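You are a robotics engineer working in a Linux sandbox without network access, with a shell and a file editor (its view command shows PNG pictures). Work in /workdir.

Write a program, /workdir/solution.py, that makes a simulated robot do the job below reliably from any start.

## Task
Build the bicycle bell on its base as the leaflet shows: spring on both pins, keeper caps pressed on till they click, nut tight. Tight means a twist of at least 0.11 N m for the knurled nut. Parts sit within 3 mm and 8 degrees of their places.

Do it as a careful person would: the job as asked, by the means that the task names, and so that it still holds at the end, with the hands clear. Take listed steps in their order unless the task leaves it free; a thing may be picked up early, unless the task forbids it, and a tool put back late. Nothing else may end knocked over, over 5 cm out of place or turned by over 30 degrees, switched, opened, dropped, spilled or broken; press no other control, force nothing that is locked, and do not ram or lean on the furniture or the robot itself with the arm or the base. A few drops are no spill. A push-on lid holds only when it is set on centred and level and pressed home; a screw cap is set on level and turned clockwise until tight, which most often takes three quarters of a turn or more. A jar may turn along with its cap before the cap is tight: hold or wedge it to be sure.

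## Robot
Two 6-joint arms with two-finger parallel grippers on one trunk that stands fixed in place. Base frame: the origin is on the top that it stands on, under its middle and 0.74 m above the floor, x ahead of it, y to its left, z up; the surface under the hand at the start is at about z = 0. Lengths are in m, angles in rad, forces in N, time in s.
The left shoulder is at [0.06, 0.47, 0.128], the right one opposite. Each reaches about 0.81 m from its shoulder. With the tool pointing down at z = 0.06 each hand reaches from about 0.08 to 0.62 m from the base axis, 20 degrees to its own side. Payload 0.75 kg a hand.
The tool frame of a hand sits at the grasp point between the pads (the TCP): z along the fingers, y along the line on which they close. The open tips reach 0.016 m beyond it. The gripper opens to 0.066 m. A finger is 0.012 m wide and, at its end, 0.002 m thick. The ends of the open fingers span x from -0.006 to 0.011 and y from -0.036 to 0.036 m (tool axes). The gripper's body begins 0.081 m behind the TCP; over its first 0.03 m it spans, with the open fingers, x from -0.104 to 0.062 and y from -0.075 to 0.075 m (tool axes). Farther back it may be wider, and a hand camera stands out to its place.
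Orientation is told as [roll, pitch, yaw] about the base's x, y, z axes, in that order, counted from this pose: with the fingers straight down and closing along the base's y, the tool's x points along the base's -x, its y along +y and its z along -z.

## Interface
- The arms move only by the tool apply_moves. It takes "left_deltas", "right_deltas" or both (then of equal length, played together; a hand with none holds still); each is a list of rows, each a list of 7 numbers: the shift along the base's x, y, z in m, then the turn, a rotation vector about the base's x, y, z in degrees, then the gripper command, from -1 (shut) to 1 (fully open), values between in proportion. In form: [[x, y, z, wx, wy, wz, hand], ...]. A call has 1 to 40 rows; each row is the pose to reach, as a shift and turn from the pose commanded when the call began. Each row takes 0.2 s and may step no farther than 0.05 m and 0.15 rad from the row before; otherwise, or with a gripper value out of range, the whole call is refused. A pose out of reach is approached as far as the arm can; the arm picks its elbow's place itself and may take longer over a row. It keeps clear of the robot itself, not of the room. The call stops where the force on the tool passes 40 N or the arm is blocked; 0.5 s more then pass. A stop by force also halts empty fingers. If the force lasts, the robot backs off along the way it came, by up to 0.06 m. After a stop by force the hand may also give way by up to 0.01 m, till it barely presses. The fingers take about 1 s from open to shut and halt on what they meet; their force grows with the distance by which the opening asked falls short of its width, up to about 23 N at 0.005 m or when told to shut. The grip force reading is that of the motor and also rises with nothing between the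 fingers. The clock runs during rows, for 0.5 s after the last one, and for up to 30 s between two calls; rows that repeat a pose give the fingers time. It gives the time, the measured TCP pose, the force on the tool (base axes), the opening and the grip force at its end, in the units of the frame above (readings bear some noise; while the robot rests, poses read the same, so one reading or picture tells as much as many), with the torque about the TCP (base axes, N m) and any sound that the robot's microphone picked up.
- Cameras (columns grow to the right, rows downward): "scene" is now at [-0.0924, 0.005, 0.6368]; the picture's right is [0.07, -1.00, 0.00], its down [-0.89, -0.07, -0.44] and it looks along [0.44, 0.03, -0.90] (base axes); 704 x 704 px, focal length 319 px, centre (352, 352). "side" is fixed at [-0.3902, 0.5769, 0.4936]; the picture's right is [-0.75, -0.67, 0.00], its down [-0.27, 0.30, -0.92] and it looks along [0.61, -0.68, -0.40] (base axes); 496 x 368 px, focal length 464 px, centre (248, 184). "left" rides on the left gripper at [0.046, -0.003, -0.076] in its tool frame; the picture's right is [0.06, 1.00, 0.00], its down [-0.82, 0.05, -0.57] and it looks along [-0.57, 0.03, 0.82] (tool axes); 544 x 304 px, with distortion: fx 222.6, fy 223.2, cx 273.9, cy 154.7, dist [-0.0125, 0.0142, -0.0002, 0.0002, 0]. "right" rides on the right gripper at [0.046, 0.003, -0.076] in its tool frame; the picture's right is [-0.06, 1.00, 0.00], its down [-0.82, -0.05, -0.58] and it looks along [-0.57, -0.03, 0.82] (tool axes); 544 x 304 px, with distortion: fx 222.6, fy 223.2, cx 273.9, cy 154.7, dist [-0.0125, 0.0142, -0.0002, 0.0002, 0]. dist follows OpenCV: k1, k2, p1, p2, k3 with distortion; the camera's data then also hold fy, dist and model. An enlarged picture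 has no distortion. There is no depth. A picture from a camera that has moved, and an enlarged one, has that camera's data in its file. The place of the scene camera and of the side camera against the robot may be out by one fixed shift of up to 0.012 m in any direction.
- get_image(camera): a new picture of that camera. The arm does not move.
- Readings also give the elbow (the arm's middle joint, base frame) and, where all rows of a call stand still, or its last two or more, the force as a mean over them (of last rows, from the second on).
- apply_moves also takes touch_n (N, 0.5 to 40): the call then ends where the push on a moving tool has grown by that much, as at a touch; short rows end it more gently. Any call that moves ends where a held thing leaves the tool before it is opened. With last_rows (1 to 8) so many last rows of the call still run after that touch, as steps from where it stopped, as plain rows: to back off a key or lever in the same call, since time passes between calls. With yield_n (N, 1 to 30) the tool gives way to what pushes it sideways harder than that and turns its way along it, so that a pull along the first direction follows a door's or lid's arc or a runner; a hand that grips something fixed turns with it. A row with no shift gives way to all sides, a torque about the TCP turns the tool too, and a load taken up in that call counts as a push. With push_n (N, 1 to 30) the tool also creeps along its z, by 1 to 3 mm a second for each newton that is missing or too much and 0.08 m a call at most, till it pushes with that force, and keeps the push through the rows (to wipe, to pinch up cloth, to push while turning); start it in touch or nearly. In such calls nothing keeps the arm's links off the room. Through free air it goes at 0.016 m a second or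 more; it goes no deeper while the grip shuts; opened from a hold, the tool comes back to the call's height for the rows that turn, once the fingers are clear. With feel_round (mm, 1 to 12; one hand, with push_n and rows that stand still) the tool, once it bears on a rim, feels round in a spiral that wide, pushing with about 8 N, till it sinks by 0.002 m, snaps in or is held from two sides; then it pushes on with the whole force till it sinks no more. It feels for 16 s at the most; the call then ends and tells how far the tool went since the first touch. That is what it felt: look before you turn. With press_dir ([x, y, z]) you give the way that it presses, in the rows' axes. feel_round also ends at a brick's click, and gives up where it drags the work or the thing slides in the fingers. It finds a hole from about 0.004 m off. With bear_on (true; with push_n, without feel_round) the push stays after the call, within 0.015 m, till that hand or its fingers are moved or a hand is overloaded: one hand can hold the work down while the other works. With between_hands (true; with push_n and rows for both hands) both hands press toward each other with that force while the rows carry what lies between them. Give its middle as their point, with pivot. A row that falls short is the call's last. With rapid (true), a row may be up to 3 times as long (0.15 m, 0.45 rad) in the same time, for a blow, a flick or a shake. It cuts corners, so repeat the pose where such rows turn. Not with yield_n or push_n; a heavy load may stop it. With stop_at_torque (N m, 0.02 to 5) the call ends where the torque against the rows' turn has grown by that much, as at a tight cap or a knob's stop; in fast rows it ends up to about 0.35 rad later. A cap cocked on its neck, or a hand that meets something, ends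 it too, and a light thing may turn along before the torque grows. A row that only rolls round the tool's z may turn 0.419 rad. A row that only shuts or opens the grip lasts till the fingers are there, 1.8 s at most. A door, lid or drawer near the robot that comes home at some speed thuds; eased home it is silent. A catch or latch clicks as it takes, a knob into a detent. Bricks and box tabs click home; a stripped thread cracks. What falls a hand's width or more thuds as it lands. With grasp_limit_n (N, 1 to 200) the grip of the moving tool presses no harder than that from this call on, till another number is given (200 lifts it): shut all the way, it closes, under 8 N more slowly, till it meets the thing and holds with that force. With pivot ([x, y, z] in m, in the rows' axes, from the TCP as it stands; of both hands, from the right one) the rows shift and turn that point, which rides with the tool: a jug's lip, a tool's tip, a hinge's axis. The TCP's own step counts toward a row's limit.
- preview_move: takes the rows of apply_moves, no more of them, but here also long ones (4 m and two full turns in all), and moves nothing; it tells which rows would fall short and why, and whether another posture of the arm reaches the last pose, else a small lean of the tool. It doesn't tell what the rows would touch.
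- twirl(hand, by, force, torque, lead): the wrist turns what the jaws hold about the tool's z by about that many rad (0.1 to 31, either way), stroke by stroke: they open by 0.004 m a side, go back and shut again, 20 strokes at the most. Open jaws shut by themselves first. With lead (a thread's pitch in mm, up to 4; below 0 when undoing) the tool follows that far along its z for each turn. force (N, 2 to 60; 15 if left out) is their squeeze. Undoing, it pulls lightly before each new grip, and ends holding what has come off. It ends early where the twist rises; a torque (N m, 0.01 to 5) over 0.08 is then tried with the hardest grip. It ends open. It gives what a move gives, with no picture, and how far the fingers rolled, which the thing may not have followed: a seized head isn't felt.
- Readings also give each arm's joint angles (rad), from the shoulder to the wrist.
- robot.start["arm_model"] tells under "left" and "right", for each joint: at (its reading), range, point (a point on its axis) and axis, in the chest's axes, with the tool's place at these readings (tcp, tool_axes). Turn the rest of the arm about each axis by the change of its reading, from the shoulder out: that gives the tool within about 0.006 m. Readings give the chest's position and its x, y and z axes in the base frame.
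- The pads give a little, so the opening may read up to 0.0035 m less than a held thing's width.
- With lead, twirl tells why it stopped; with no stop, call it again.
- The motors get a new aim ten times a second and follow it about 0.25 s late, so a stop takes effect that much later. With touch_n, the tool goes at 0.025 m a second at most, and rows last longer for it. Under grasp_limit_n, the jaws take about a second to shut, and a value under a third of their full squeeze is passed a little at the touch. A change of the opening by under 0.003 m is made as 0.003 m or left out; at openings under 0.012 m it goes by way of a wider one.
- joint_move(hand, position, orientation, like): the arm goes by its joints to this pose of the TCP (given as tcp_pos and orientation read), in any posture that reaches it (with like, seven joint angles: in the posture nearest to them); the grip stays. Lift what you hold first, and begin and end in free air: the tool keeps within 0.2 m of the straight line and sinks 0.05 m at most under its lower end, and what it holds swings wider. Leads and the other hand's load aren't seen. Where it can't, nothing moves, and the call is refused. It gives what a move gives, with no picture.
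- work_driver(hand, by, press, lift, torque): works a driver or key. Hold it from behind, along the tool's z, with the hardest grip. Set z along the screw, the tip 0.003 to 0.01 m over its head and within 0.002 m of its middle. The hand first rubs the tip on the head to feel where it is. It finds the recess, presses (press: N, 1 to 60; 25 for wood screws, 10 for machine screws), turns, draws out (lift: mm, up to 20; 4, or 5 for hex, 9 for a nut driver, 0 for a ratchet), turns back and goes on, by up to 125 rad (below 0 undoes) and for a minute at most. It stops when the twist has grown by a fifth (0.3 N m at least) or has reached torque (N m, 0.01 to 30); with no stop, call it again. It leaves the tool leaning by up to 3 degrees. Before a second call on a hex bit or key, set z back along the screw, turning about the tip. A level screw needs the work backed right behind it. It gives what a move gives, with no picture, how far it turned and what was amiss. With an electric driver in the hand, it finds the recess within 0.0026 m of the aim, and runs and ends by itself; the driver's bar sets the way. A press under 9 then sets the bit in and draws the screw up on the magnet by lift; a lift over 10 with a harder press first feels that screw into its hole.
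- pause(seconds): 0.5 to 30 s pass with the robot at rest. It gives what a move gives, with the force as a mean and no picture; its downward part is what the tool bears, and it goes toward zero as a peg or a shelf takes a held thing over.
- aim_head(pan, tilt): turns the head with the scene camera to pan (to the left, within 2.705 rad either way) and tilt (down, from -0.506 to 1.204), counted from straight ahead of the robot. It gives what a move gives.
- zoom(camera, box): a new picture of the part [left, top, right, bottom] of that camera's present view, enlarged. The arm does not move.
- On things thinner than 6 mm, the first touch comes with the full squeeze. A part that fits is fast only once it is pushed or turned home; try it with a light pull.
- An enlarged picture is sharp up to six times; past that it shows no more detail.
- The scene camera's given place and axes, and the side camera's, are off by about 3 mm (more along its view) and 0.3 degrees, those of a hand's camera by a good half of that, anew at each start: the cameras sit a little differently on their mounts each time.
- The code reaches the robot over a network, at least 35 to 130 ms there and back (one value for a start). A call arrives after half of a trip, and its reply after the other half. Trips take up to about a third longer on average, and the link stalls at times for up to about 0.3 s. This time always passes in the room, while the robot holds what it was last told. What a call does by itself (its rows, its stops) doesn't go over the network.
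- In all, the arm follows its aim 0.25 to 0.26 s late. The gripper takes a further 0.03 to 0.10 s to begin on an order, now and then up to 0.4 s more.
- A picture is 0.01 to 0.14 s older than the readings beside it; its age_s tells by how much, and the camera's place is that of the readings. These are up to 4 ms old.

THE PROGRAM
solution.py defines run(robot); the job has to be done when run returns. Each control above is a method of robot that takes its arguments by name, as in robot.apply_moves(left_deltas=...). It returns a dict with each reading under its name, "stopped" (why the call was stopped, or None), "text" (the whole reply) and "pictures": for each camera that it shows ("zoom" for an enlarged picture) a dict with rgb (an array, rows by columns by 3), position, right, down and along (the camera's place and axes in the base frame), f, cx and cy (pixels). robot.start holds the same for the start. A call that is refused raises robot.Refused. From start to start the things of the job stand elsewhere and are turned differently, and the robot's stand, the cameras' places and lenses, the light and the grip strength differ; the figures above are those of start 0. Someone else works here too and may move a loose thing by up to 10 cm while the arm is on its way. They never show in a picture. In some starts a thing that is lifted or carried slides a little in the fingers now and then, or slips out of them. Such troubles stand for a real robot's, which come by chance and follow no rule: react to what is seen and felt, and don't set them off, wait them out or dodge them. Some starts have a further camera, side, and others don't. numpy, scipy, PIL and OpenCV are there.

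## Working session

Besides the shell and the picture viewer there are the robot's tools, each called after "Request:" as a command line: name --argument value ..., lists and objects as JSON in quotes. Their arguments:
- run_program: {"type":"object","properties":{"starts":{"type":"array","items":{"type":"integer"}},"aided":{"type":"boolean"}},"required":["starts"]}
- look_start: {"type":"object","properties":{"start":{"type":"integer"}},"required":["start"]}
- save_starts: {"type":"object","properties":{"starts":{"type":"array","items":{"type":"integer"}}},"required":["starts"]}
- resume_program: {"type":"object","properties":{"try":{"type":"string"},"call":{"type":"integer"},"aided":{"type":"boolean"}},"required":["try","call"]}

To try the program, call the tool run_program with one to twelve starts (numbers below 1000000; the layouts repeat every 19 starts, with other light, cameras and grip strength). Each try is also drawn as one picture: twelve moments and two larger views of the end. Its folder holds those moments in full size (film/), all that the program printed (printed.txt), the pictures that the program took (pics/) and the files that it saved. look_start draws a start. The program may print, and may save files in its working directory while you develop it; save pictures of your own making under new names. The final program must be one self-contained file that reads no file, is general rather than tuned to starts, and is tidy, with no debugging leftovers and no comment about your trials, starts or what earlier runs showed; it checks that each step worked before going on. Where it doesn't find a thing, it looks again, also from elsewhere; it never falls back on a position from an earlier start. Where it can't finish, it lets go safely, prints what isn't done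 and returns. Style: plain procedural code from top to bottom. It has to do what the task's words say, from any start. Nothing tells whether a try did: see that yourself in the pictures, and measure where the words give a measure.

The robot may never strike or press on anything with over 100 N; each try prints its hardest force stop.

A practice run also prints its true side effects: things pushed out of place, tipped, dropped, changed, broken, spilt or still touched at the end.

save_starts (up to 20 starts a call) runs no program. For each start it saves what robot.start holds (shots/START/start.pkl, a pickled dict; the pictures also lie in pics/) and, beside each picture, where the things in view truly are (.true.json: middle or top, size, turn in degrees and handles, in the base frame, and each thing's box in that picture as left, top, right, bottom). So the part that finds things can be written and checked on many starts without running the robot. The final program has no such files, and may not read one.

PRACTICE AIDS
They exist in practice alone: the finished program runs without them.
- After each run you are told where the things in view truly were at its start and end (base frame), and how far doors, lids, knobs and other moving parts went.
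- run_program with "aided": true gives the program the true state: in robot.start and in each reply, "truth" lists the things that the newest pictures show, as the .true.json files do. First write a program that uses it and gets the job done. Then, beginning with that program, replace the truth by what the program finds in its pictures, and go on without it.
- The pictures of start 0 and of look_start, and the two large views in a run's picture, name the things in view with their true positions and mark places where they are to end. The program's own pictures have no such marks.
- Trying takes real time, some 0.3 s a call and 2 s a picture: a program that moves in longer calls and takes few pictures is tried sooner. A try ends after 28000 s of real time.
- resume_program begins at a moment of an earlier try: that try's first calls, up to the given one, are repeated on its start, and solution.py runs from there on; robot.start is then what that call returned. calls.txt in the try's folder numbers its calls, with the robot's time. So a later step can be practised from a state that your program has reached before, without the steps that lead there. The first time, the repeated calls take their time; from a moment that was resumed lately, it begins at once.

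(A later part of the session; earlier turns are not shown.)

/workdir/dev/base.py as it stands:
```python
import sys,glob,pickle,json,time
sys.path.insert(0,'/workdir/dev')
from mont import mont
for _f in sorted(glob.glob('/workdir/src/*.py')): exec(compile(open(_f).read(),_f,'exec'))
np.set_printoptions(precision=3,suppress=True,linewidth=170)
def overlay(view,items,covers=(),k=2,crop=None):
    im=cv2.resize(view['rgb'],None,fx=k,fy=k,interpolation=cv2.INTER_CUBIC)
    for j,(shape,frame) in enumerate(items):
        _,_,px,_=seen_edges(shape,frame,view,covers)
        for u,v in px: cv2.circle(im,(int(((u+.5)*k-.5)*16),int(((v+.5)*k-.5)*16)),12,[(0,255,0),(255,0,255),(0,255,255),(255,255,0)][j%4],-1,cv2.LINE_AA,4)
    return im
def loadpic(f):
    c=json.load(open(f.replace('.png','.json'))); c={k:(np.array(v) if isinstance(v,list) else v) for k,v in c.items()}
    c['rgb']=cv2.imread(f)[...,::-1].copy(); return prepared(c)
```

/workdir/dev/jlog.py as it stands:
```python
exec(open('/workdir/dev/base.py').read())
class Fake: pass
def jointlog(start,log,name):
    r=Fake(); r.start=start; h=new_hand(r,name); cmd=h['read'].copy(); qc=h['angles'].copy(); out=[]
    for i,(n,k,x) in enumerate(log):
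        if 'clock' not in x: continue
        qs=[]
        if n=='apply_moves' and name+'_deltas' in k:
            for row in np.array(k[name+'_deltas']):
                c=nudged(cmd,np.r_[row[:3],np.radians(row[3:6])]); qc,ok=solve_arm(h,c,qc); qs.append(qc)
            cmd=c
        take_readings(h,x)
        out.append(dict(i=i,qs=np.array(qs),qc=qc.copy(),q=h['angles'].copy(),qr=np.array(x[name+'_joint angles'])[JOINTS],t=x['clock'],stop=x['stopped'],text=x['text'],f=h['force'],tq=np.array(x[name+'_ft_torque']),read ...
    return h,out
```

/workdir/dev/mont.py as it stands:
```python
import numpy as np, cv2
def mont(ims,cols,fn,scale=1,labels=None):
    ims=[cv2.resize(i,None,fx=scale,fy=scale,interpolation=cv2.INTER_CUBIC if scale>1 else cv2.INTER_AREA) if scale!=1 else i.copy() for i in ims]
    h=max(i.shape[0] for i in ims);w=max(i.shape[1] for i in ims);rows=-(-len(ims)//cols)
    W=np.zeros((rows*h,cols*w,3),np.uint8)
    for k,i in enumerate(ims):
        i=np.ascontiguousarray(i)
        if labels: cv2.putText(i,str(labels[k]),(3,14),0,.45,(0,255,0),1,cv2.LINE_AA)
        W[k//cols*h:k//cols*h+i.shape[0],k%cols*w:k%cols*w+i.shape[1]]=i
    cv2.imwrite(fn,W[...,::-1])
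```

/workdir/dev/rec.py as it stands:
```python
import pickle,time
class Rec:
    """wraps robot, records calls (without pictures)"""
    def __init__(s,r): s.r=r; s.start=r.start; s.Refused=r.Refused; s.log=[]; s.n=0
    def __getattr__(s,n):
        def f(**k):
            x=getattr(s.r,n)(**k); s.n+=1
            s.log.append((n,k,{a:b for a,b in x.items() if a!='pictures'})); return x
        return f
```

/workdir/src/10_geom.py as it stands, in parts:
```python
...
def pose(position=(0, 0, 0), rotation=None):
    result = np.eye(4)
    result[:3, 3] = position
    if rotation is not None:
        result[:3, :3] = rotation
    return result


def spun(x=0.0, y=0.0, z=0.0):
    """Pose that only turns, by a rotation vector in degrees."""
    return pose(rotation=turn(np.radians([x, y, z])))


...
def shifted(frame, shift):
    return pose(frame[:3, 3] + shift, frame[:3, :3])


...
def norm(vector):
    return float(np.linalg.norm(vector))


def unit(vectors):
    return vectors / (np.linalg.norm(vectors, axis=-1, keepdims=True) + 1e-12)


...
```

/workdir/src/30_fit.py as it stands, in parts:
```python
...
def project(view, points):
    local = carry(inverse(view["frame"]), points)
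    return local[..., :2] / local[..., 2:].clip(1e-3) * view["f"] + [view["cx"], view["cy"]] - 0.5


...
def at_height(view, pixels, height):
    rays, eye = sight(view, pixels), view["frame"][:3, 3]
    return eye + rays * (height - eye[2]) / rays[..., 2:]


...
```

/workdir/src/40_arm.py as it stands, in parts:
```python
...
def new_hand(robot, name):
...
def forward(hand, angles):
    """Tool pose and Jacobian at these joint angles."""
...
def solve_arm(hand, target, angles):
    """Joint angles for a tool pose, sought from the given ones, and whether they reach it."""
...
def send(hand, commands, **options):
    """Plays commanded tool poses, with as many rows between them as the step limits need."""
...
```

Request:
run_program --starts '[15,5]' --aided true

```text
start 15: the program ran to its end; ended at 186 s after 116 calls; force stops 0; side effects: none; picture: runs/010_start15/film.png
truly, at the start (base frame, m): thumb lever middle [0.382, 0.352, 0.032], turned -90.0 degrees; return spring middle [0.388, 0.255, 0.025], turned -90.0 degrees; step gear middle [0.294, 0.36, 0.027], turned -90.0 degrees; bell rotor middle [0.198, 0.298, 0.013], turned 67.0 degrees; striker ring middle [0.137, -0.14, 0.025], turned -68.0 degrees; striker ring middle [0.158, -0.191, 0.025], turned -68.0 degrees; bell dome middle [0.284, -0.313, 0.018], turned 30.0 degrees; keeper cap middle [0.177, -0.237, 0.024], turned -68.0 degrees; keeper cap middle [0.194, -0.279, 0.024], turned -68.0 degrees; knurled nut middle [0.345, -0.034, 0.007], turned 125.0 degrees; dome board middle [0.215, -0.184, 0.013], turned -68.0 degrees; gear board middle [0.344, 0.305, 0.016], turned -90.0 degrees; leaflet middle [0.61, 0.091, 0.133], turned -100.0 degrees
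truly, at the end (base frame, m): thumb lever middle [0.382, 0.352, 0.032], turned -90.0 degrees; return spring middle [0.388, 0.255, 0.025], turned -90.0 degrees; step gear middle [0.294, 0.36, 0.027], turned -90.0 degrees; bell rotor middle [0.198, 0.298, 0.013], turned 67.0 degrees; striker ring middle [0.137, -0.14, 0.025], turned -68.0 degrees; striker ring middle [0.158, -0.191, 0.025], turned -68.0 degrees; bell dome middle [0.284, -0.313, 0.018], turned 30.0 degrees; keeper cap middle [0.177, -0.237, 0.024], turned -68.0 degrees; keeper cap middle [0.194, -0.279, 0.024], turned -68.0 degrees; knurled nut middle [0.345, -0.034, 0.007], turned 125.0 degrees; gear board middle [0.344, 0.305, 0.016], turned -90.0 degrees; dome board middle [0.215, -0.184, 0.013], turned -68.0 degrees
l [ 5. -1.  3.] True 6 0.21/0.8 0.38/0.2 0.14/-1.3 0.47/0.2 0.23/-0.2 2.0 [ 10.  13.  -7. -16. -11.  17.]
l [-1.  1.  5.] False 8 1.04/-0.9 0.73/-1.8 0.18/-1.1 0.68/-0.1 0.63/0.5 1.5 [ 10.  -4.  -1. -17. -11.  13.]
l [ 1.  2. -2.] False 8 0.92/-3.1 1.05/-5.4 1.67/-1.0 1.87/2.4 0.63/-0.1 1.0 [ -8.  -4. -13.  11.   6.  -3.]
l [-1. -0.  7.] False 8 0.97/-0.6 0.24/-5.0 0.65/3.0 0.47/0.5 1.75/0.6 1.2 [  6. -11.  -3. -20. -15.  14.]
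r [6. 3. 1.] True 5 0.11/-1.6 0.51/-0.4 0.96/1.4 0.18/-0.7 0.74/1.0 1.9 [ 11.  19.  -6. -16. -11.  18.]
r [-0. -2.  6.] False 8 0.80/-0.9 0.74/-0.3 1.08/0.9 0.77/0.6 0.28/-0.1 1.5 [  7.  -3.   3. -19. -17.   9.]
r [ 1. -1. -3.] True 5 0.34/1.4 0.77/0.1 0.36/-0.4 0.41/1.4 1.01/0.2 1.7 [ -4.   1. -18.   8.   5.  -3.]
r [-1.  1. 11.] False 8 0.15/2.6 1.00/-1.5 1.16/0.7 0.24/1.7 0.31/-0.1 1.4 [  7. -11.   4. -24. -16.  13.]

start 5: the program ran to its end; ended at 184 s after 115 calls; force stops 0; side effects: none; picture: runs/010_start5/film.png
truly, at the start (base frame, m): thumb lever middle [0.162, 0.212, 0.032], turned -88.0 degrees; return spring middle [0.172, 0.115, 0.025], turned -88.0 degrees; step gear middle [0.074, 0.217, 0.027], turned -88.0 degrees; bell rotor middle [0.136, 0.037, 0.014], turned -72.0 degrees; striker ring middle [0.18, -0.198, 0.025], turned -55.0 degrees; striker ring middle [0.211, -0.243, 0.025], turned -55.0 degrees; bell dome middle [0.35, -0.207, 0.032], turned -140.0 degrees; keeper cap middle [0.24, -0.284, 0.024], turned -55.0 degrees; keeper cap middle [0.266, -0.321, 0.024], turned -55.0 degrees; knurled nut middle [0.133, -0.02, 0.007], turned 89.0 degrees; dome board middle [0.265, -0.224, 0.013], turned -55.0 degrees; leaflet middle [0.547, 0.124, 0.133], turned -90.0 degrees; gear board middle [0.126, 0.163, 0.016], turned -88.0 degrees
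truly, at the end (base frame, m): thumb lever middle [0.162, 0.212, 0.032], turned -88.0 degrees; return spring middle [0.172, 0.115, 0.025], turned -88.0 degrees; step gear middle [0.074, 0.217, 0.027], turned -88.0 degrees; bell rotor middle [0.136, 0.037, 0.014], turned -72.0 degrees; striker ring middle [0.18, -0.198, 0.025], turned -55.0 degrees; striker ring middle [0.211, -0.243, 0.025], turned -55.0 degrees; bell dome middle [0.35, -0.207, 0.032], turned -140.0 degrees; keeper cap middle [0.24, -0.284, 0.024], turned -55.0 degrees; keeper cap middle [0.266, -0.321, 0.024], turned -55.0 degrees; knurled nut middle [0.133, -0.02, 0.007], turned 89.0 degrees; dome board middle [0.265, -0.224, 0.013], turned -55.0 degrees; gear board middle [0.126, 0.163, 0.016], turned -88.0 degrees; stock pack middle [0.622, -0.52, 0.03], turned -98.0 degrees
l [ 7. -3.  0.] True 3 0.92/-1.0 0.06/-0.4 0.09/-0.4 0.09/0.1 0.38/0.4 2.2 [ 18.  17.   1. -19. -26.  24.]
l [1. 2. 4.] True 8 0.65/-0.0 0.51/0.6 0.21/1.7 0.96/-0.4 0.86/-0.9 1.3 [ 14.  -2.  11. -25. -29.  16.]
l [ 1.  1. -9.] False 8 1.07/2.3 0.41/0.9 1.34/-0.5 0.63/-5.9 0.24/-6.5 0.5 [ -2.  17. -25.   5.  10.   1.]
l [-1. -1. 14.] False 8 0.94/-4.0 1.57/-1.6 0.29/-5.0 0.23/5.2 1.20/6.0 1.6 [  8. -21.  10. -23. -24.  12.]
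r [3. 2. 1.] False 8 0.27/0.2 0.55/0.1 0.40/0.6 0.52/0.1 0.85/-0.9 1.9 [ 10.  10.  -3. -12. -10.  12.]
r [ 0. -1.  2.] True 4 1.45/-1.8 0.27/-4.2 0.59/-0.4 0.42/0.6 0.47/-0.0 1.5 [  8.  -4.   1. -15. -12.  11.]
r [ 0. -0. -6.] False 8 0.84/-3.1 0.86/1.7 0.51/2.7 0.73/1.3 0.60/-2.0 1.1 [ -3.  -5. -14.  12.   4.  -4.]
r [-0.  1. 11.] False 8 0.22/1.0 0.35/-2.7 1.56/-3.3 0.88/-1.8 0.06/-0.9 0.5 [  7. -10.  -5. -17.  -6.  11.]
```

```bash
cd /workdir; cat > /tmp/b.py <<'E'
exec(open('/workdir/dev/jlog.py').read())
o=pickle.load(open(f'runs/010_start5/out.pkl','rb'))
h,L=jointlog(o['start'],o['log'],'left')
f=lambda v:' '.join('%6.1f'%x for x in v*1e3)
qp=None
for e in L[:62]:
    if qp is not None and len(e['qs'])>1 and e['i']>10:
        print('%2d %2d'%(e['i'],len(e['qs'])),'push',f(e['qs'][-2]-qp),'| moved',f(e['q']-qp),'| trail',f(e['qs'][-2]-e['q']),e['f'].round(0))
    qp=e['q']
E
python /tmp/b.py
```

```text
11  7 push   18.1  -66.1  -45.0  -19.5   45.2   28.3 | moved    0.3  -61.9  -43.4    4.3   68.6    3.0 | trail   17.7   -4.2   -1.6  -23.8  -23.4   25.3 [ 2. -3. -1.]
12 13 push  306.0  431.5 -728.0  -27.8  293.5 -560.6 | moved  291.0  422.2 -734.2   -6.1  324.2 -569.5 | trail   15.0    9.3    6.2  -21.6  -30.6    8.8 [-2.  5. -3.]
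13  5 push    4.9  -28.9   86.3  -20.6 -101.5   -4.1 | moved   -4.5    0.0   66.7    2.5  -72.1  -15.7 | trail    9.5  -28.9   19.6  -23.1  -29.4   11.6 [ 1. -1. -0.]
14  3 push    8.7  -41.3   22.6  -24.1  -29.4   11.1 | moved    0.8  -14.6    9.0   -0.3   -4.7    0.8 | trail    8.0  -26.7   13.6  -23.8  -24.8   10.3 [ 0. -2. -0.]
15  3 push    6.1    1.3    1.0  -23.6  -25.7   10.6 | moved   -2.6   -0.2   -6.4   -0.4    3.0   -3.5 | trail    8.6    1.5    7.4  -23.2  -28.7   14.2 [ 2. -4.  1.]
16  3 push   14.5    3.7   19.9  -23.2  -28.7   14.2 | moved    1.2    0.6    3.4    2.2    0.4    1.0 | trail   13.3    3.1   16.4  -25.4  -29.1   13.2 [-0.  0. -1.]
17  3 push    6.8    6.6    3.8  -25.4  -29.1   13.2 | moved   -2.9   -0.1   -3.2   -3.6    1.5   -4.6 | trail    9.7    6.7    7.0  -21.8  -30.6   17.8 [-1.  3. -1.]
18  3 push   17.8   11.2   12.5  -21.8  -30.6   17.8 | moved    4.4    1.1   -0.5    0.9   -2.4    4.4 | trail   13.4   10.1   13.0  -22.8  -28.2   13.4 [-1.  2. -2.]
19  3 push    6.6   10.2   21.0  -22.8  -28.2   13.4 | moved   -1.5    1.3    0.3    0.9    1.2    1.4 | trail    8.1    9.0   20.7  -23.6  -29.4   12.0 [-1.  1. -1.]
20  3 push    7.5   -5.3   22.0  -23.6  -29.4   12.0 | moved   -0.5    0.1    1.2   -0.9    0.5   -1.5 | trail    8.0   -5.4   20.9  -22.7  -29.9   13.5 [ 0. -1.  1.]
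21  3 push   13.5   12.7   21.5  -22.7  -29.9   13.5 | moved    0.4    1.8    3.9   -0.1   -1.2    0.5 | trail   13.0   11.0   17.6  -22.6  -28.7   13.0 [ 0. -0. -2.]
22  3 push   10.4   16.8    5.1  -22.6  -28.7   13.0 | moved   -0.0    7.4   -1.6    2.1    0.9   -1.2 | trail   10.4    9.5    6.7  -24.8  -29.6   14.2 [-1.  2. -1.]
23  3 push    6.8   13.0   12.1  -24.8  -29.6   14.2 | moved   -1.0    8.7   -1.7    0.3    3.3    0.0 | trail    7.8    4.3   13.8  -25.1  -32.9   14.2 [-2.  4. -2.]
24  3 push    7.4    6.0    7.5  -25.1  -32.9   14.2 | moved   -2.1   -0.8    0.7    0.0   -4.4   -2.2 | trail    9.6    6.8    6.9  -25.1  -28.5   16.4 [-1.  1. -1.]
25  3 push   16.4   10.3   20.9  -25.1  -28.5   16.4 | moved    0.5    0.5    4.4   -0.5    0.5    0.6 | trail   15.9    9.8   16.5  -24.6  -29.0   15.7 [-2.  1. -2.]
26  6 push   18.9  -37.4  -62.7  -27.0   38.1   20.1 | moved    4.3   -1.6  -74.0   -2.9   66.2    7.4 | trail   14.6  -35.7   11.3  -24.1  -28.1   12.8 [ 1. -3. -1.]
27 24 push  177.6  450.4 -712.6  -22.2  223.4 1920.0 | moved  177.6  425.5 -694.1  -29.8  221.1 1921.1 | trail    0.1   24.9  -18.5    7.7    2.3   -1.1 [-3. 11. -4.]
28  6 push  -18.4   29.6   78.1   33.3  -60.5  -12.9 | moved  -10.7    2.4   97.3   23.3  -68.9  -11.4 | trail   -7.7   27.2  -19.2   10.0    8.4   -1.5 [-1.  3. -0.]
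29  3 push   -7.7   -1.6  -29.5    8.3    5.9   -0.8 | moved   -2.1    2.2   -3.8    0.9   -5.3    1.0 | trail   -5.7   -3.8  -25.7    7.4   11.2   -1.8 [ 1. -2.  0.]
30  3 push    0.6  -11.1   -6.1    7.4   11.2   -1.8 | moved    1.0    1.5    6.8   -1.4    2.6    0.9 | trail   -0.4  -12.6  -12.9    8.8    8.6   -2.7 [-1.  2. -1.]
31  3 push   -8.1   17.9  -44.3   16.6   26.1   -7.0 | moved   -1.7   -1.7  -14.1    7.5   12.8   -0.7 | trail   -6.4   19.6  -30.2    9.1   13.3   -6.3 [ 0. -4.  0.]
32  3 push   -6.8   23.5  -31.0    8.8   12.9   -5.4 | moved   -0.7    0.8   -4.2    1.5    7.6   -0.4 | trail   -6.2   22.7  -26.8    7.3    5.3   -5.0 [0. 0. 0.]
33  3 push   -6.7   28.9  -32.7    7.3    5.3   -5.0 | moved    0.2    0.4   -7.4   -0.9   -1.2    0.0 | trail   -6.9   28.5  -25.3    8.2    6.5   -5.0 [-4. 11. -4.]
34  3 push   -7.2   35.2  -11.5    8.2    6.5   -5.0 | moved   -0.2   14.6    4.2   -0.1   -2.6   -0.2 | trail   -7.0   20.6  -15.7    8.3    9.1   -4.8 [ 1. -2.  1.]
35  3 push   -7.5  -18.7  -11.5    9.7    7.4   -8.7 | moved   -0.3    1.8    4.3    1.8   -4.8   -7.0 | trail   -7.3  -20.4  -15.8    7.9   12.2   -1.7 [ 0. -1. -2.]
36  3 push   -7.8  -33.3  -12.0    8.0   11.6   -2.3 | moved   -3.0   -7.0    2.0    1.3    3.2    1.1 | trail   -4.7  -26.3  -14.0    6.7    8.4   -3.4 [  4. -11.   2.]
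37  3 push    2.2  -11.6  -26.5    6.7    8.4   -3.4 | moved    1.3   -2.3    6.0    0.5   -7.7   -4.6 | trail    0.9   -9.4  -32.5    6.2   16.1    1.2 [  4. -14.   3.]
38  3 push    1.3    5.4  -18.8    6.2   16.1    1.2 | moved    2.0    0.3    1.6    0.0    5.2    2.0 | trail   -0.7    5.1  -20.4    6.1   10.9   -0.8 [-0. -0. -2.]
39  3 push   -7.3   14.5  -36.4    6.1   10.9   -0.8 | moved   -1.8   -0.9  -10.0    0.7    5.9   -1.7 | trail   -5.4   15.4  -26.4    5.4    5.0    0.9 [-3.  7. -4.]
40  3 push   -2.8   32.2  -28.2    5.4    5.0    0.9 | moved   -0.5    1.2    2.6    0.1   -4.8   -0.5 | trail   -2.3   31.0  -30.8    5.3    9.8    1.4 [-4. 11. -4.]
41  6 push    1.9   50.9 -144.8    2.2   98.3    8.3 | moved    1.7   29.3 -125.4   -3.8   94.5    8.2 | trail    0.2   21.5  -19.4    6.0    3.8    0.1 [-3. 10. -5.]
42 23 push  -90.7  -70.3  150.3  174.9 -497.0 -1842.7 | moved  -97.8  -26.4  129.7  195.7 -467.3 -1847.0 | trail    7.1  -44.0   20.6  -20.8  -29.7    4.2 [ 1. -2. -2.]
43  3 push   23.1  -89.5  133.7  -38.2 -131.5   -6.0 | moved    9.6  -44.1  117.2  -12.7 -105.0  -18.9 | trail   13.5  -45.3   16.4  -25.5  -26.5   12.9 [ 2. -3. -1.]
44  3 push    7.2  -48.0    1.2  -23.5  -25.8   11.0 | moved    0.4   -1.9  -11.3    0.9    3.8    0.4 | trail    6.8  -46.1   12.5  -24.4  -29.5   10.6 [  5. -10.   4.]
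45  3 push    5.3  -17.3   26.0  -24.4  -29.5   10.6 | moved   -1.0   -0.7    8.5    1.6   -1.7   -2.7 | trail    6.3  -16.6   17.5  -26.0  -27.9   13.4 [ 2. -6.  1.]
46  3 push    5.3  -14.2    3.3  -26.0  -27.9   13.4 | moved   -0.5   -0.1   -6.3   -1.0    2.8   -0.9 | trail    5.8  -14.0    9.6  -25.0  -30.7   14.2 [-1.  3. -3.]
47  3 push    5.4  -12.1   14.9  -25.0  -30.7   14.2 | moved   -0.3    0.4   -1.3    0.4    1.1    3.4 | trail    5.7  -12.5   16.2  -25.4  -31.7   10.8 [-1.  1. -3.]
48  3 push    8.1   -8.5   16.1  -25.4  -31.7   10.8 | moved    0.2    0.1    1.6    0.3   -7.1   -0.2 | trail    7.8   -8.5   14.5  -25.7  -24.6   11.0 [ 3. -8.  4.]
49  3 push    4.8  -36.3   25.9  -25.7  -24.6   11.0 | moved   -1.0   -0.8   12.5    0.5   -2.8   -3.0 | trail    5.8  -35.5   13.4  -26.2  -21.8   14.1 [ 0. -1. -1.]
50  3 push   11.4  -37.4   -0.8  -26.2  -21.8   14.1 | moved    0.8   -0.6   -7.6   -3.7    6.7    3.4 | trail   10.6  -36.8    6.8  -22.5  -28.5   10.7 [-2.  1. -3.]
51  3 push   11.4   -3.8    3.6  -22.5  -28.5   10.7 | moved    1.5    0.7   -6.3   -0.2   -2.2    3.2 | trail    9.9   -4.5    9.9  -22.3  -26.4    7.5 [ 2. -6.  2.]
52  3 push    4.2    3.0   26.9  -22.3  -26.4    7.5 | moved   -1.1   -1.1   13.6    1.8    0.3   -2.7 | trail    5.3    4.1   13.4  -24.0  -26.7   10.2 [-0.  1.  0.]
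53  3 push    7.8   15.5   -3.8  -24.0  -26.7   10.2 | moved   -0.4    4.9  -12.7   -0.2    5.6   -1.7 | trail    8.2   10.6    8.9  -23.9  -32.2   11.9 [-4. 12. -3.]
54  3 push    8.3   21.3   19.9  -23.9  -32.2   11.9 | moved    0.2   22.4   -4.6   -0.2    5.0    1.1 | trail    8.2   -1.1   24.5  -23.7  -37.3   10.8 [-3.  8. -2.]
55  3 push    8.2  -33.5   24.4  -23.7  -37.3   10.8 | moved    0.6    0.5    9.5   -0.2  -13.6   -1.2 | trail    7.6  -34.0   14.9  -23.5  -23.7   12.0 [ 4. -8.  3.]
56  7 push   13.4  -53.4  -77.9  -37.4   48.6   35.8 | moved    3.4   -6.7  -85.8  -14.2   72.9   27.2 | trail    9.9  -46.7    7.9  -23.2  -24.3    8.6 [  6. -12.   4.]
57 24 push -1171.4 -1192.3 1170.6 -192.2  364.4  411.4 | moved -1197.6 -1175.2 1137.1 -172.0  384.8  383.2 | trail   26.2  -17.1   33.5  -20.1  -20.5   28.2 [ 3. -1.  3.]
```

```bash
cd /workdir; ls runs/008_start5/pics | head -5; ls runs/008_start5/pics | wc -l; python - <<'E'
exec(open('/workdir/dev/base.py').read())
ims=[]
for s in (15,2,5):
    fs=sorted(glob.glob(f'runs/008_start{s}/pics/*zoom*.png'))
    ims+=[cv2.imread(f) for f in fs[:40:10]]
print(ims[0].shape); cv2.imwrite('pics/a.png',cv2.resize(np.vstack([np.hstack(ims[i:i+4]) for i in(0,4,8)]),None,fx=.5,fy=.5))
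E
```

```text
000_left.json
000_left.png
000_right.json
000_right.png
000_scene.json
172
(307, 544, 3)
```

View /workdir/pics/a.png

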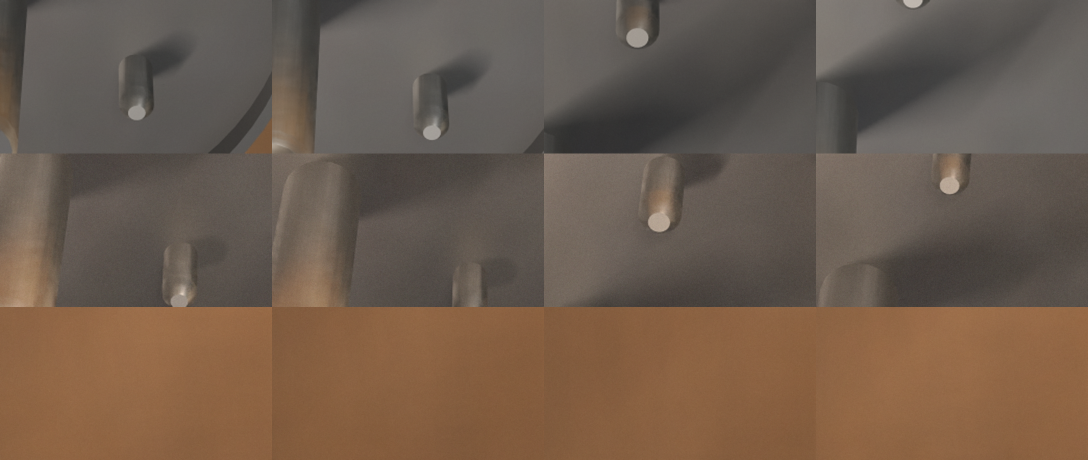

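```bash
cd /workdir; python - <<'E'
exec(open('/workdir/dev/base.py').read())
from scipy.optimize import least_squares
for s in (15,2):
    fs=sorted(glob.glob(f'runs/008_start{s}/pics/*zoom*.png')); V=[];P=[];I=[]
    for i,f in enumerate(fs):
        v=loadpic(f); g=v['smooth'][...,2]; m=(g>g.max()*.85).astype(np.uint8); n,l,st,ce=cv2.connectedComponentsWithStats(m)
        k=[j for j in range(1,n) if 600<st[j,4]<1900 and abs(st[j,2]-st[j,3])<9 and st[j,1]>0 and st[j,1]+st[j,3]<306]
        if len(k)==1: V.append(v);P.append(ce[k[0]]);I.append(i)
    P=np.array(P); X0=at_height(V[0],P[0],.087)
    r=least_squares(lambda X:np.concatenate([project(v,X)-p for v,p in zip(V,P)]),X0,loss='soft_l1'); d=norm(r.x-V[0]['frame'][:3,3]); e=r.fun.reshape(-1,2)*d/V[0]['f']*1e3
    print(s,len(V),r.x,d,'res mm',e.std(0), 'diff',np.diff(e,axis=0).std(0))
    if s==2:
        for i,a,p in list(zip(I,e,(P-P[0])*d/V[0]['f']*1e3))[-42:]: print(i,a.round(2),p.round(2))
E
```

```text
15 46 [0.349 0.071 0.062] 0.23154456066652018 res mm [ 2.422 11.149] diff [1.573 7.275]
2 11 [0.313 0.118 0.111] 0.138213748214778 res mm [2.058 4.055] diff [2.266 4.246]
15 [-0.32  0.04] [0. 0.]
16 [-0.2   0.05] [-0.09  1.8 ]
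17 [ 0.19 -0.03] [-0.02  2.71]
18 [0.21 0.04] [0.06 2.95]
19 [0.26 0.05] [0.27 3.24]
20 [0.26 0.11] [0.28 2.91]
21 [-0.01 -0.3 ] [0.96 0.82]
30 [-0.47 -0.18] [ 1.77 -0.02]
31 [-0.4  -0.21] [1.78 0.25]
32 [-0.5   0.01] [1.81 0.8 ]
61 [  6.99 -14.14] [-6.56  6.7 ]
```

```bash
cd /workdir; python - <<'E'
exec(open('/workdir/dev/base.py').read())
from scipy.optimize import least_squares
for s,c in ((15,(273,226)),(2,None)):
    fs=sorted(glob.glob(f'runs/008_start{s}/pics/*zoom*.png')); V=[loadpic(f) for f in fs]
    if c: T=V[0]['smooth'][c[1]-30:c[1]+31,c[0]-30:c[0]+31]
    else: c=(229,137); T=V[20]['smooth'][c[1]-30:c[1]+31,c[0]-30:c[0]+31]
    R=[]
    for i,v in enumerate(V):
        m=cv2.matchTemplate(v['smooth'],T,cv2.TM_CCOEFF_NORMED); _,sc,_,p=cv2.minMaxLoc(m)
        if sc>.9: R.append((i,np.array(p)+30.))
    X=np.array([at_height(V[i],p,.087) for i,p in R]); k=np.linalg.norm(X-np.median(X,0),axis=1)<.006; R=[r for r,a in zip(R,k) if a]
    r=least_squares(lambda X:np.concatenate([project(V[i],X)-p for i,p in R]),np.median(X,0),loss='soft_l1'); d=norm(r.x-V[0]['frame'][:3,3]); e=r.fun.reshape(-1,2)*d/V[0]['f']*1e3
    print(s,len(R),r.x,d,'res mm',e.std(0), 'diff',np.diff(e,axis=0).std(0))
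    if s==15:
        for (i,p),a in list(zip(R,e))[-44:]: print(i,a.round(2),((p-R[0][1])*d/V[0]['f']*1e3).round(2),end=' | ' if i%3 else '\n')
E
```

```text
15 35 [0.34  0.084 0.085] 0.20361489084908535 res mm [0.105 0.167] diff [0.162 0.233]
0 [0.01 0.03] [0. 0.]
1 [-0.1   0.01] [4.21 1.3 ] | 2 [ 0.01 -0.18] [6.22 1.42] | 3 [ 0.   -0.14] [6.34 1.54]
4 [-0.03  0.08] [7.65 1.6 ] | 5 [-0.06  0.07] [7.7  1.72] | 6 [-0.03  0.06] [7.76 1.9 ]
7 [0.   0.06] [7.7  1.96] | 8 [-0.14  0.1 ] [5.99 2.07] | 9 [0.14 0.08] [4.39 2.19]
10 [ 0.1  -0.07] [2.73 2.37] | 11 [-0.04  0.14] [0.89 2.49] | 12 [-0.01  0.18] [0.83 2.49]
13 [-0.06  0.15] [1.24 2.61] | 24 [ 0.1  -0.06] [2.43 2.49]
25 [ 0.34 -0.2 ] [1.13 1.13] | 26 [-0.13 -0.21] [2.25 2.43] | 36 [ 0.33 -0.21] [1.6  2.13]
37 [0.01 0.12] [1.54 0.71] | 38 [ 0.13 -0.17] [ 1.66 -1.3 ] | 39 [-0.11  0.65] [2.79 0.06]
40 [-0.09  0.06] [2.9 1.3] | 41 [-0.    0.04] [5.33 1.3 ] | 42 [ 0.07 -0.36] [6.22 1.9 ]
43 [ 0.   -0.02] [6.34 2.61] | 44 [-0.03 -0.03] [6.4  2.67] | 45 [ 0.07 -0.05] [6.46 2.73]
46 [0.02 0.02] [6.28 2.79] | 47 [ 0.06 -0.16] [4.27 2.61] | 48 [ 0.07 -0.03] [3.56 2.79]
49 [-0.  -0.2] [1.66 2.67] | 63 [-0.08  0.03] [2.07 1.42]
64 [-0.08 -0.02] [2.02 1.66] | 65 [-0.02  0.06] [2.07 2.49] | 66 [ 0.03 -0.03] [2.02 2.67]
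2 10 [0.311 0.122 0.117] 0.1497174396751581 res mm [0.31  0.138] diff [0.248 0.206]
```

```bash
cd /workdir; cat > /tmp/b.py <<'E'
exec(open('/workdir/dev/jlog.py').read())
o=pickle.load(open(f'runs/009_start5/out.pkl','rb'))
st=dict(o['start']); st['left_orientation']=[0,0,0]
h,L=jointlog(st,o['log'],'left'); q0=L[0]['qc']
f=lambda v:' '.join('%6.1f'%x for x in v)
for e in L[1:31:1]+L[61:91]:
    F,J=forward(h,e['q']); t=-J[:3].T@e['f']; t2=-J[3:].T@e['tq']
    print(f((e['qc']-q0)[[4,5]]*1e3),'|',f((e['q']-q0)*1e3),'|',f(e['f']),'|',f(e['tq']*100),'|',f((e['read'][:3,3]-L[0]['read'][:3,3])*1e4))
E
python /tmp/b.py
```

```text
   0.0    0.0 |   -2.4   24.8  -12.3   10.3   23.8   -1.4 |    5.2   -7.6    1.3 |   10.0   14.0   -1.0 |   -1.0    1.0    0.0
   0.0    1.0 |   -2.6   24.5  -12.2   10.3   24.0   -1.6 |    4.6   -7.0    0.5 |    9.0    8.0    3.0 |   -1.0    2.0    1.0
   0.0    2.0 |   -2.7   24.2  -11.9   10.3   23.9   -1.7 |    3.6   -6.5    1.0 |   13.0   11.0    4.0 |   -1.0    3.0    1.0
   0.0    3.0 |   -2.9   23.9  -11.7   10.3   24.1   -0.9 |    4.6   -6.6    0.4 |    7.0   11.0    4.0 |   -1.0    4.0    2.0
   0.0    4.0 |   -3.0   23.6  -11.6   10.3   24.3   -1.0 |    4.2   -5.9    0.4 |   10.0    8.0    6.0 |   -1.0    5.0    3.0
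   0.0    5.0 |   -3.2   21.4   -9.3   10.5   22.2   -3.2 |    3.8   -6.2    0.8 |    4.0    3.0   -1.0 |   -2.0    7.0    5.0
   0.0    6.0 |   -3.3   21.1   -9.2   10.4   22.4   -3.3 |    3.7   -5.6    0.4 |    4.0    8.0   -2.0 |   -2.0    8.0    6.0
   0.0    7.0 |   -3.3   21.1   -9.5   10.4   22.8   -3.3 |    2.7   -5.5    0.0 |    6.0    4.0   -2.0 |   -2.0    8.0    7.0
   0.0    8.0 |   -3.5   20.7   -9.4   10.4   23.0   -3.5 |    3.6   -5.5   -0.2 |    6.0    3.0    2.0 |   -2.0    9.0    8.0
   0.0    9.0 |   -3.8   22.2  -11.7    8.3   26.6    2.5 |    2.0   -2.3   -2.2 |  -16.0   -4.0   -1.0 |    2.0   13.0    9.0
   0.0   10.0 |   -4.0   20.1   -9.6    8.6   23.5    2.3 |    2.6   -2.4   -1.6 |  -13.0   -4.0    0.0 |    2.0   13.0   11.0
   0.0   11.0 |   -4.2   20.2  -10.4    8.6   24.2    2.1 |    2.7   -3.5   -1.3 |  -16.0   -6.0   -4.0 |    3.0   13.0   13.0
   0.0   12.0 |   -4.3   19.9  -10.2    8.6   24.4    1.9 |    2.9   -2.4   -1.3 |  -16.0   -3.0   -5.0 |    3.0   14.0   14.0
   0.0   13.0 |   -4.1   19.6  -10.5    8.7   25.0    3.1 |    2.0   -3.5    0.3 |  -10.0   -5.0   -4.0 |    2.0   14.0   16.0
   0.0   14.0 |   -4.1   19.5  -10.8    8.7   25.3    3.1 |    1.9   -3.4    0.0 |   -7.0   -2.0   -2.0 |    2.0   14.0   17.0
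   0.0   15.0 |   -3.9   19.2  -11.0    8.7   25.8    3.3 |    2.9   -3.1   -1.6 |   -8.0   -4.0   -1.0 |    1.0   14.0   19.0
   0.0   16.0 |   -4.0   17.9   -9.5    8.9   23.7    3.2 |    2.6   -3.1   -0.3 |  -12.0   -1.0    0.0 |    1.0   14.0   20.0
   0.0   17.0 |   -4.0   18.0   -6.7    8.3   18.6    9.2 |    5.0   -6.5    1.5 |   14.0    5.0   -2.0 |    4.0   12.0   11.0
   0.0   18.0 |   -3.8   17.8   -6.5    8.3   18.6    9.4 |    4.9   -6.9    0.9 |   16.0    6.0   -6.0 |    3.0   12.0   11.0
   0.0   19.0 |   -4.0   17.6   -6.1    8.3   18.4    9.2 |    5.1   -6.4    1.7 |   16.0    9.0   -2.0 |    3.0   13.0   11.0
   0.0   20.0 |   -4.3   16.5   -4.5    9.0   22.0   13.9 |    1.0   -0.1   -3.8 |  -14.0  -17.0   -2.0 |   -4.0   22.0   11.0
   0.0   21.0 |   -4.3   17.4   -6.7    8.9   25.3   13.9 |    0.1    1.4   -3.7 |  -12.0  -13.0    2.0 |   -4.0   23.0   14.0
   0.0   22.0 |   -4.5   16.4   -6.1    9.0   23.6   13.7 |   -0.5    0.6   -3.1 |  -10.0  -17.0   -1.0 |   -3.0   22.0   16.0
   0.0   23.0 |   -4.1   15.7   -6.8    9.0   25.1   14.1 |   -0.6    0.8   -3.1 |  -11.0  -11.0   -2.0 |   -5.0   22.0   21.0
   0.0   24.0 |   -4.2   14.8   -6.2    9.2   23.4   13.9 |   -0.7   -0.1   -2.9 |   -7.0  -13.0   -1.0 |   -4.0   21.0   23.0
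   0.0   25.0 |   -4.2   14.7   -6.8    9.2   24.0   13.9 |    0.0    0.1   -2.6 |   -7.0  -13.0   -3.0 |   -4.0   21.0   25.0
   0.0   26.0 |   -4.4   16.4  -10.1    9.2   25.7   13.7 |    0.0    0.6   -2.0 |   -4.0  -16.0   -8.0 |    0.0   17.0   28.0
   0.0   27.0 |   -4.4   16.3  -10.7    9.2   26.4   13.7 |   -0.4   -0.6   -1.9 |   -7.0  -11.0   -2.0 |    0.0   17.0   30.0
   0.0   28.0 |   -4.4   15.8  -10.4    9.4   25.5   16.7 |    0.0   -1.3   -1.4 |   -6.0  -13.0    1.0 |    0.0   16.0   31.0
   0.0   29.0 |   -4.4   15.7  -10.9    9.4   26.1   16.8 |    0.6   -1.1   -1.4 |   -4.0  -12.0   -3.0 |    0.0   16.0   33.0
   0.0    0.0 |   -2.0    9.7  -12.2    9.5   25.7   -7.9 |    1.1   -1.7   -0.3 |    5.0    3.0    5.0 |   -7.0    9.0   61.0
   1.0    0.0 |   -4.8    9.1  -11.0    9.9   22.2   -7.8 |    2.3   -2.5    1.0 |   17.0    6.0    1.0 |    4.0   12.0   60.0
   2.0    0.0 |   -4.8    9.2  -10.8    9.9   21.8   -7.8 |    2.2   -3.3    0.6 |   13.0    2.0    2.0 |    4.0   12.0   59.0
   3.0    0.0 |   -5.5    9.0  -10.6    9.9   21.8   -8.5 |   -0.2   -0.2   -1.0 |   -8.0   -2.0    2.0 |    6.0   14.0   59.0
   4.0    0.0 |   -5.5    9.0  -10.8    9.9   22.1   -8.5 |    0.1    0.2   -0.6 |  -15.0   -4.0   -1.0 |    6.0   14.0   60.0
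   5.0    0.0 |   -5.5    9.0  -10.8    9.9   22.1   -8.5 |    2.3   -2.1    0.0 |   -8.0   -4.0   -1.0 |    6.0   14.0   60.0
   6.0    0.0 |   -5.4    8.5  -10.2    9.9   21.9   -8.4 |    2.8   -3.9    1.8 |   -2.0   -1.0   -1.0 |    5.0   15.0   60.0
   7.0    0.0 |   -5.5    8.1   -9.6   11.4   25.9   -9.6 |    0.7   -1.2   -1.0 |   -7.0  -12.0    2.0 |   -3.0   21.0   60.0
   8.0    0.0 |   -5.6    7.9   -9.2   11.4   25.8   -9.7 |   -0.2   -0.3   -1.3 |  -10.0  -11.0    2.0 |   -3.0   22.0   60.0
   9.0    0.0 |   -5.6    7.8   -9.5   11.4   26.1   -8.8 |   -0.3   -1.6    0.1 |   -7.0  -12.0   -1.0 |   -3.0   22.0   61.0
  10.0    0.0 |   -5.8    7.5   -9.1   11.4   26.0   -8.9 |    1.1   -1.3   -0.6 |   -8.0  -14.0    2.0 |   -3.0   23.0   61.0
  11.0    0.0 |   -5.8    7.5   -9.1   11.4   26.0   -8.9 |    2.2   -3.0    0.2 |   -9.0   -9.0    2.0 |   -3.0   23.0   61.0
  12.0    0.0 |   -5.8    8.6  -10.5   11.2   28.4   -8.9 |    1.9   -2.7    0.7 |   -2.0   -9.0    3.0 |   -3.0   24.0   61.0
  13.0    0.0 |   -5.8    9.1  -12.7   11.8   42.2   -8.8 |   -2.1    3.8   -2.9 |  -16.0   -8.0    3.0 |  -17.0   41.0   66.0
  14.0    0.0 |   -6.0    8.8  -12.9   11.8   42.7   -8.9 |   -1.9    2.7   -2.5 |  -13.0   -4.0   -3.0 |  -17.0   42.0   68.0
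  15.0    0.0 |   -6.0    9.2  -14.1   11.8   43.5   -8.9 |   -2.1    1.7   -3.0 |  -12.0   -1.0   -2.0 |  -16.0   41.0   70.0
  16.0    0.0 |   -6.1    9.6  -15.0   11.8   44.0   -9.0 |   -2.1    1.8   -2.2 |  -11.0   -1.0    1.0 |  -15.0   40.0   71.0
  17.0    0.0 |   -6.3    8.5  -14.2   11.8   44.3   -9.2 |    1.2   -3.1    0.7 |   -1.0    5.0    3.0 |  -16.0   43.0   73.0
  18.0    0.0 |   -6.3    8.5  -14.2   11.8   44.3   -9.2 |    2.0   -1.4    0.4 |    1.0    9.0    0.0 |  -16.0   43.0   73.0
  19.0    0.0 |   -6.5    8.2  -13.8   11.7   44.2   -9.4 |    1.5   -1.1    0.0 |    5.0    1.0   -3.0 |  -16.0   44.0   73.0
  20.0    0.0 |   -6.5    8.2  -13.8   11.7   44.2   -9.4 |    1.8   -1.2    0.5 |    1.0    7.0   -2.0 |  -16.0   44.0   73.0
  21.0    0.0 |   -6.5    8.2  -13.8   11.7   44.2   -9.4 |    1.6   -1.7    0.0 |    3.0    4.0    0.0 |  -16.0   44.0   73.0
  22.0    0.0 |   -6.6    7.9  -13.4   11.7   44.1   -9.5 |    2.3   -3.8    2.2 |    6.0    7.0    1.0 |  -16.0   45.0   73.0
  23.0    0.0 |   -6.7    7.7  -12.8   11.7   43.6   -9.7 |    2.6   -3.1    1.6 |    4.0    8.0    3.0 |  -16.0   46.0   72.0
  24.0    0.0 |   -6.7    7.5  -10.4   11.6   42.5   -9.6 |    4.1   -4.3    2.0 |    8.0   11.0    5.0 |  -18.0   49.0   66.0
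  25.0    0.0 |   -6.3    7.0   -9.7    9.6   42.1   -9.0 |    1.1   -2.1    0.4 |   -8.0   -1.0    4.0 |  -17.0   51.0   66.0
  26.0    0.0 |   -6.4    6.7   -9.3    9.6   42.0   -9.1 |    0.6   -2.3    0.8 |   -5.0   -3.0    1.0 |  -17.0   52.0   66.0
  27.0    0.0 |   -6.4    6.7   -9.3    9.6   42.0   -9.1 |    3.4   -4.4    1.9 |   -6.0    1.0   -1.0 |  -17.0   52.0   66.0
  28.0    0.0 |   -7.0    6.4   -8.9   10.2   54.0   -9.6 |   -2.2    3.3   -2.8 |  -18.0   -5.0    2.0 |  -31.0   73.0   67.0
  29.0    0.0 |   -7.0    6.3   -9.4   10.2   54.6   -9.6 |   -1.7    3.0   -2.7 |  -14.0   -7.0    1.0 |  -31.0   73.0   69.0
```

```bash
cd /workdir; cat > solution.py <<'E'
exec(open('/workdir/dev/base.py').read())
from rec import Rec
def run(robot):
    robot=Rec(robot); h=new_hand(robot,'left'); out=dict(start={k:v for k,v in robot.start.items() if k!='pictures'},T={})
    h['command']=pose(h['read'][:3,3],DOWN)
    F=pose([.06+.24,.47-.40,.2],spun(z=-60)[:3,:3]@DOWN); rad=unit(np.array([.24,-.4,0])); A=np.array([rad,np.cross([0,0,1],rad),[0,0,1]])
    send(h,[shifted(F,[0,0,.02]),F,F,F,F]); q0=solve_arm(h,F,h['angles'])[0]; F0=F
    def go(tag,d,n=1,**k):
        nonlocal F
        F=shifted(F,np.array(d)@A*MM); send(h,[F]*n,**k); out['T'].setdefault(tag,[]).append((A@(F[:3,3]-F0[:3,3]),A@(h['read'][:3,3]-F0[:3,3]),h['angles']-q0,A@h['force'],A@gap(F,h['read'])[3:]))
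    for k in range(10): go('zero',[0,0,0])
    for k in range(16): go('rad',[.4,0,0])
    for k in range(20): go('rad',[-.4,0,0])
    for k in range(20): go('down',[0,0,-1.5])
    for k in range(3): go('up',[0,0,10])
    for k in range(6): go('down5',[0,0,-5],touch_n=20)
    out['log']=robot.log; pickle.dump(out,open('out.pkl','wb'))
E
cat > /tmp/b.py <<'E'
import pickle,numpy as np
f=lambda v:' '.join('%5.1f'%x for x in v)
o=pickle.load(open('runs/011_start5/out.pkl','rb'))['T']
for t,L in o.items():
    print(t)
    for c,p,q,F,w in L: print(f(c[[0,2]]*1e3),'|',f(p*1e3),'|',f(q*1e3),'|',f(F))
E
```

```text
(no output)
```

Request:
run_program --starts '[5]' --aided true

```text
start 5: the program ran to its end; ended at 61 s after 76 calls; force stops 0; side effects: none; picture: runs/011_start5/film.png
truly, at the start (base frame, m): thumb lever middle [0.162, 0.212, 0.032], turned -88.0 degrees; return spring middle [0.172, 0.115, 0.025], turned -88.0 degrees; step gear middle [0.074, 0.217, 0.027], turned -88.0 degrees; bell rotor middle [0.136, 0.037, 0.014], turned -72.0 degrees; striker ring middle [0.18, -0.198, 0.025], turned -55.0 degrees; striker ring middle [0.211, -0.243, 0.025], turned -55.0 degrees; bell dome middle [0.35, -0.207, 0.032], turned -140.0 degrees; keeper cap middle [0.24, -0.284, 0.024], turned -55.0 degrees; keeper cap middle [0.266, -0.321, 0.024], turned -55.0 degrees; knurled nut middle [0.133, -0.02, 0.007], turned 89.0 degrees; dome board middle [0.265, -0.224, 0.013], turned -55.0 degrees; leaflet middle [0.547, 0.124, 0.133], turned -90.0 degrees; gear board middle [0.126, 0.163, 0.016], turned -88.0 degrees
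truly, at the end (base frame, m): thumb lever middle [0.162, 0.212, 0.032], turned -88.0 degrees; return spring middle [0.172, 0.115, 0.025], turned -88.0 degrees; step gear middle [0.074, 0.217, 0.027], turned -88.0 degrees; bell rotor middle [0.136, 0.037, 0.014], turned -72.0 degrees; striker ring middle [0.18, -0.198, 0.025], turned -55.0 degrees; striker ring middle [0.211, -0.243, 0.025], turned -55.0 degrees; bell dome middle [0.35, -0.207, 0.032], turned -140.0 degrees; keeper cap middle [0.24, -0.284, 0.024], turned -55.0 degrees; keeper cap middle [0.266, -0.321, 0.024], turned -55.0 degrees; knurled nut middle [0.133, -0.02, 0.007], turned 89.0 degrees; gear board middle [0.126, 0.163, 0.016], turned -88.0 degrees; leaflet middle [0.547, 0.124, 0.133], turned -90.0 degrees; dome board middle [0.265, -0.224, 0.013], turned -55.0 degrees
```

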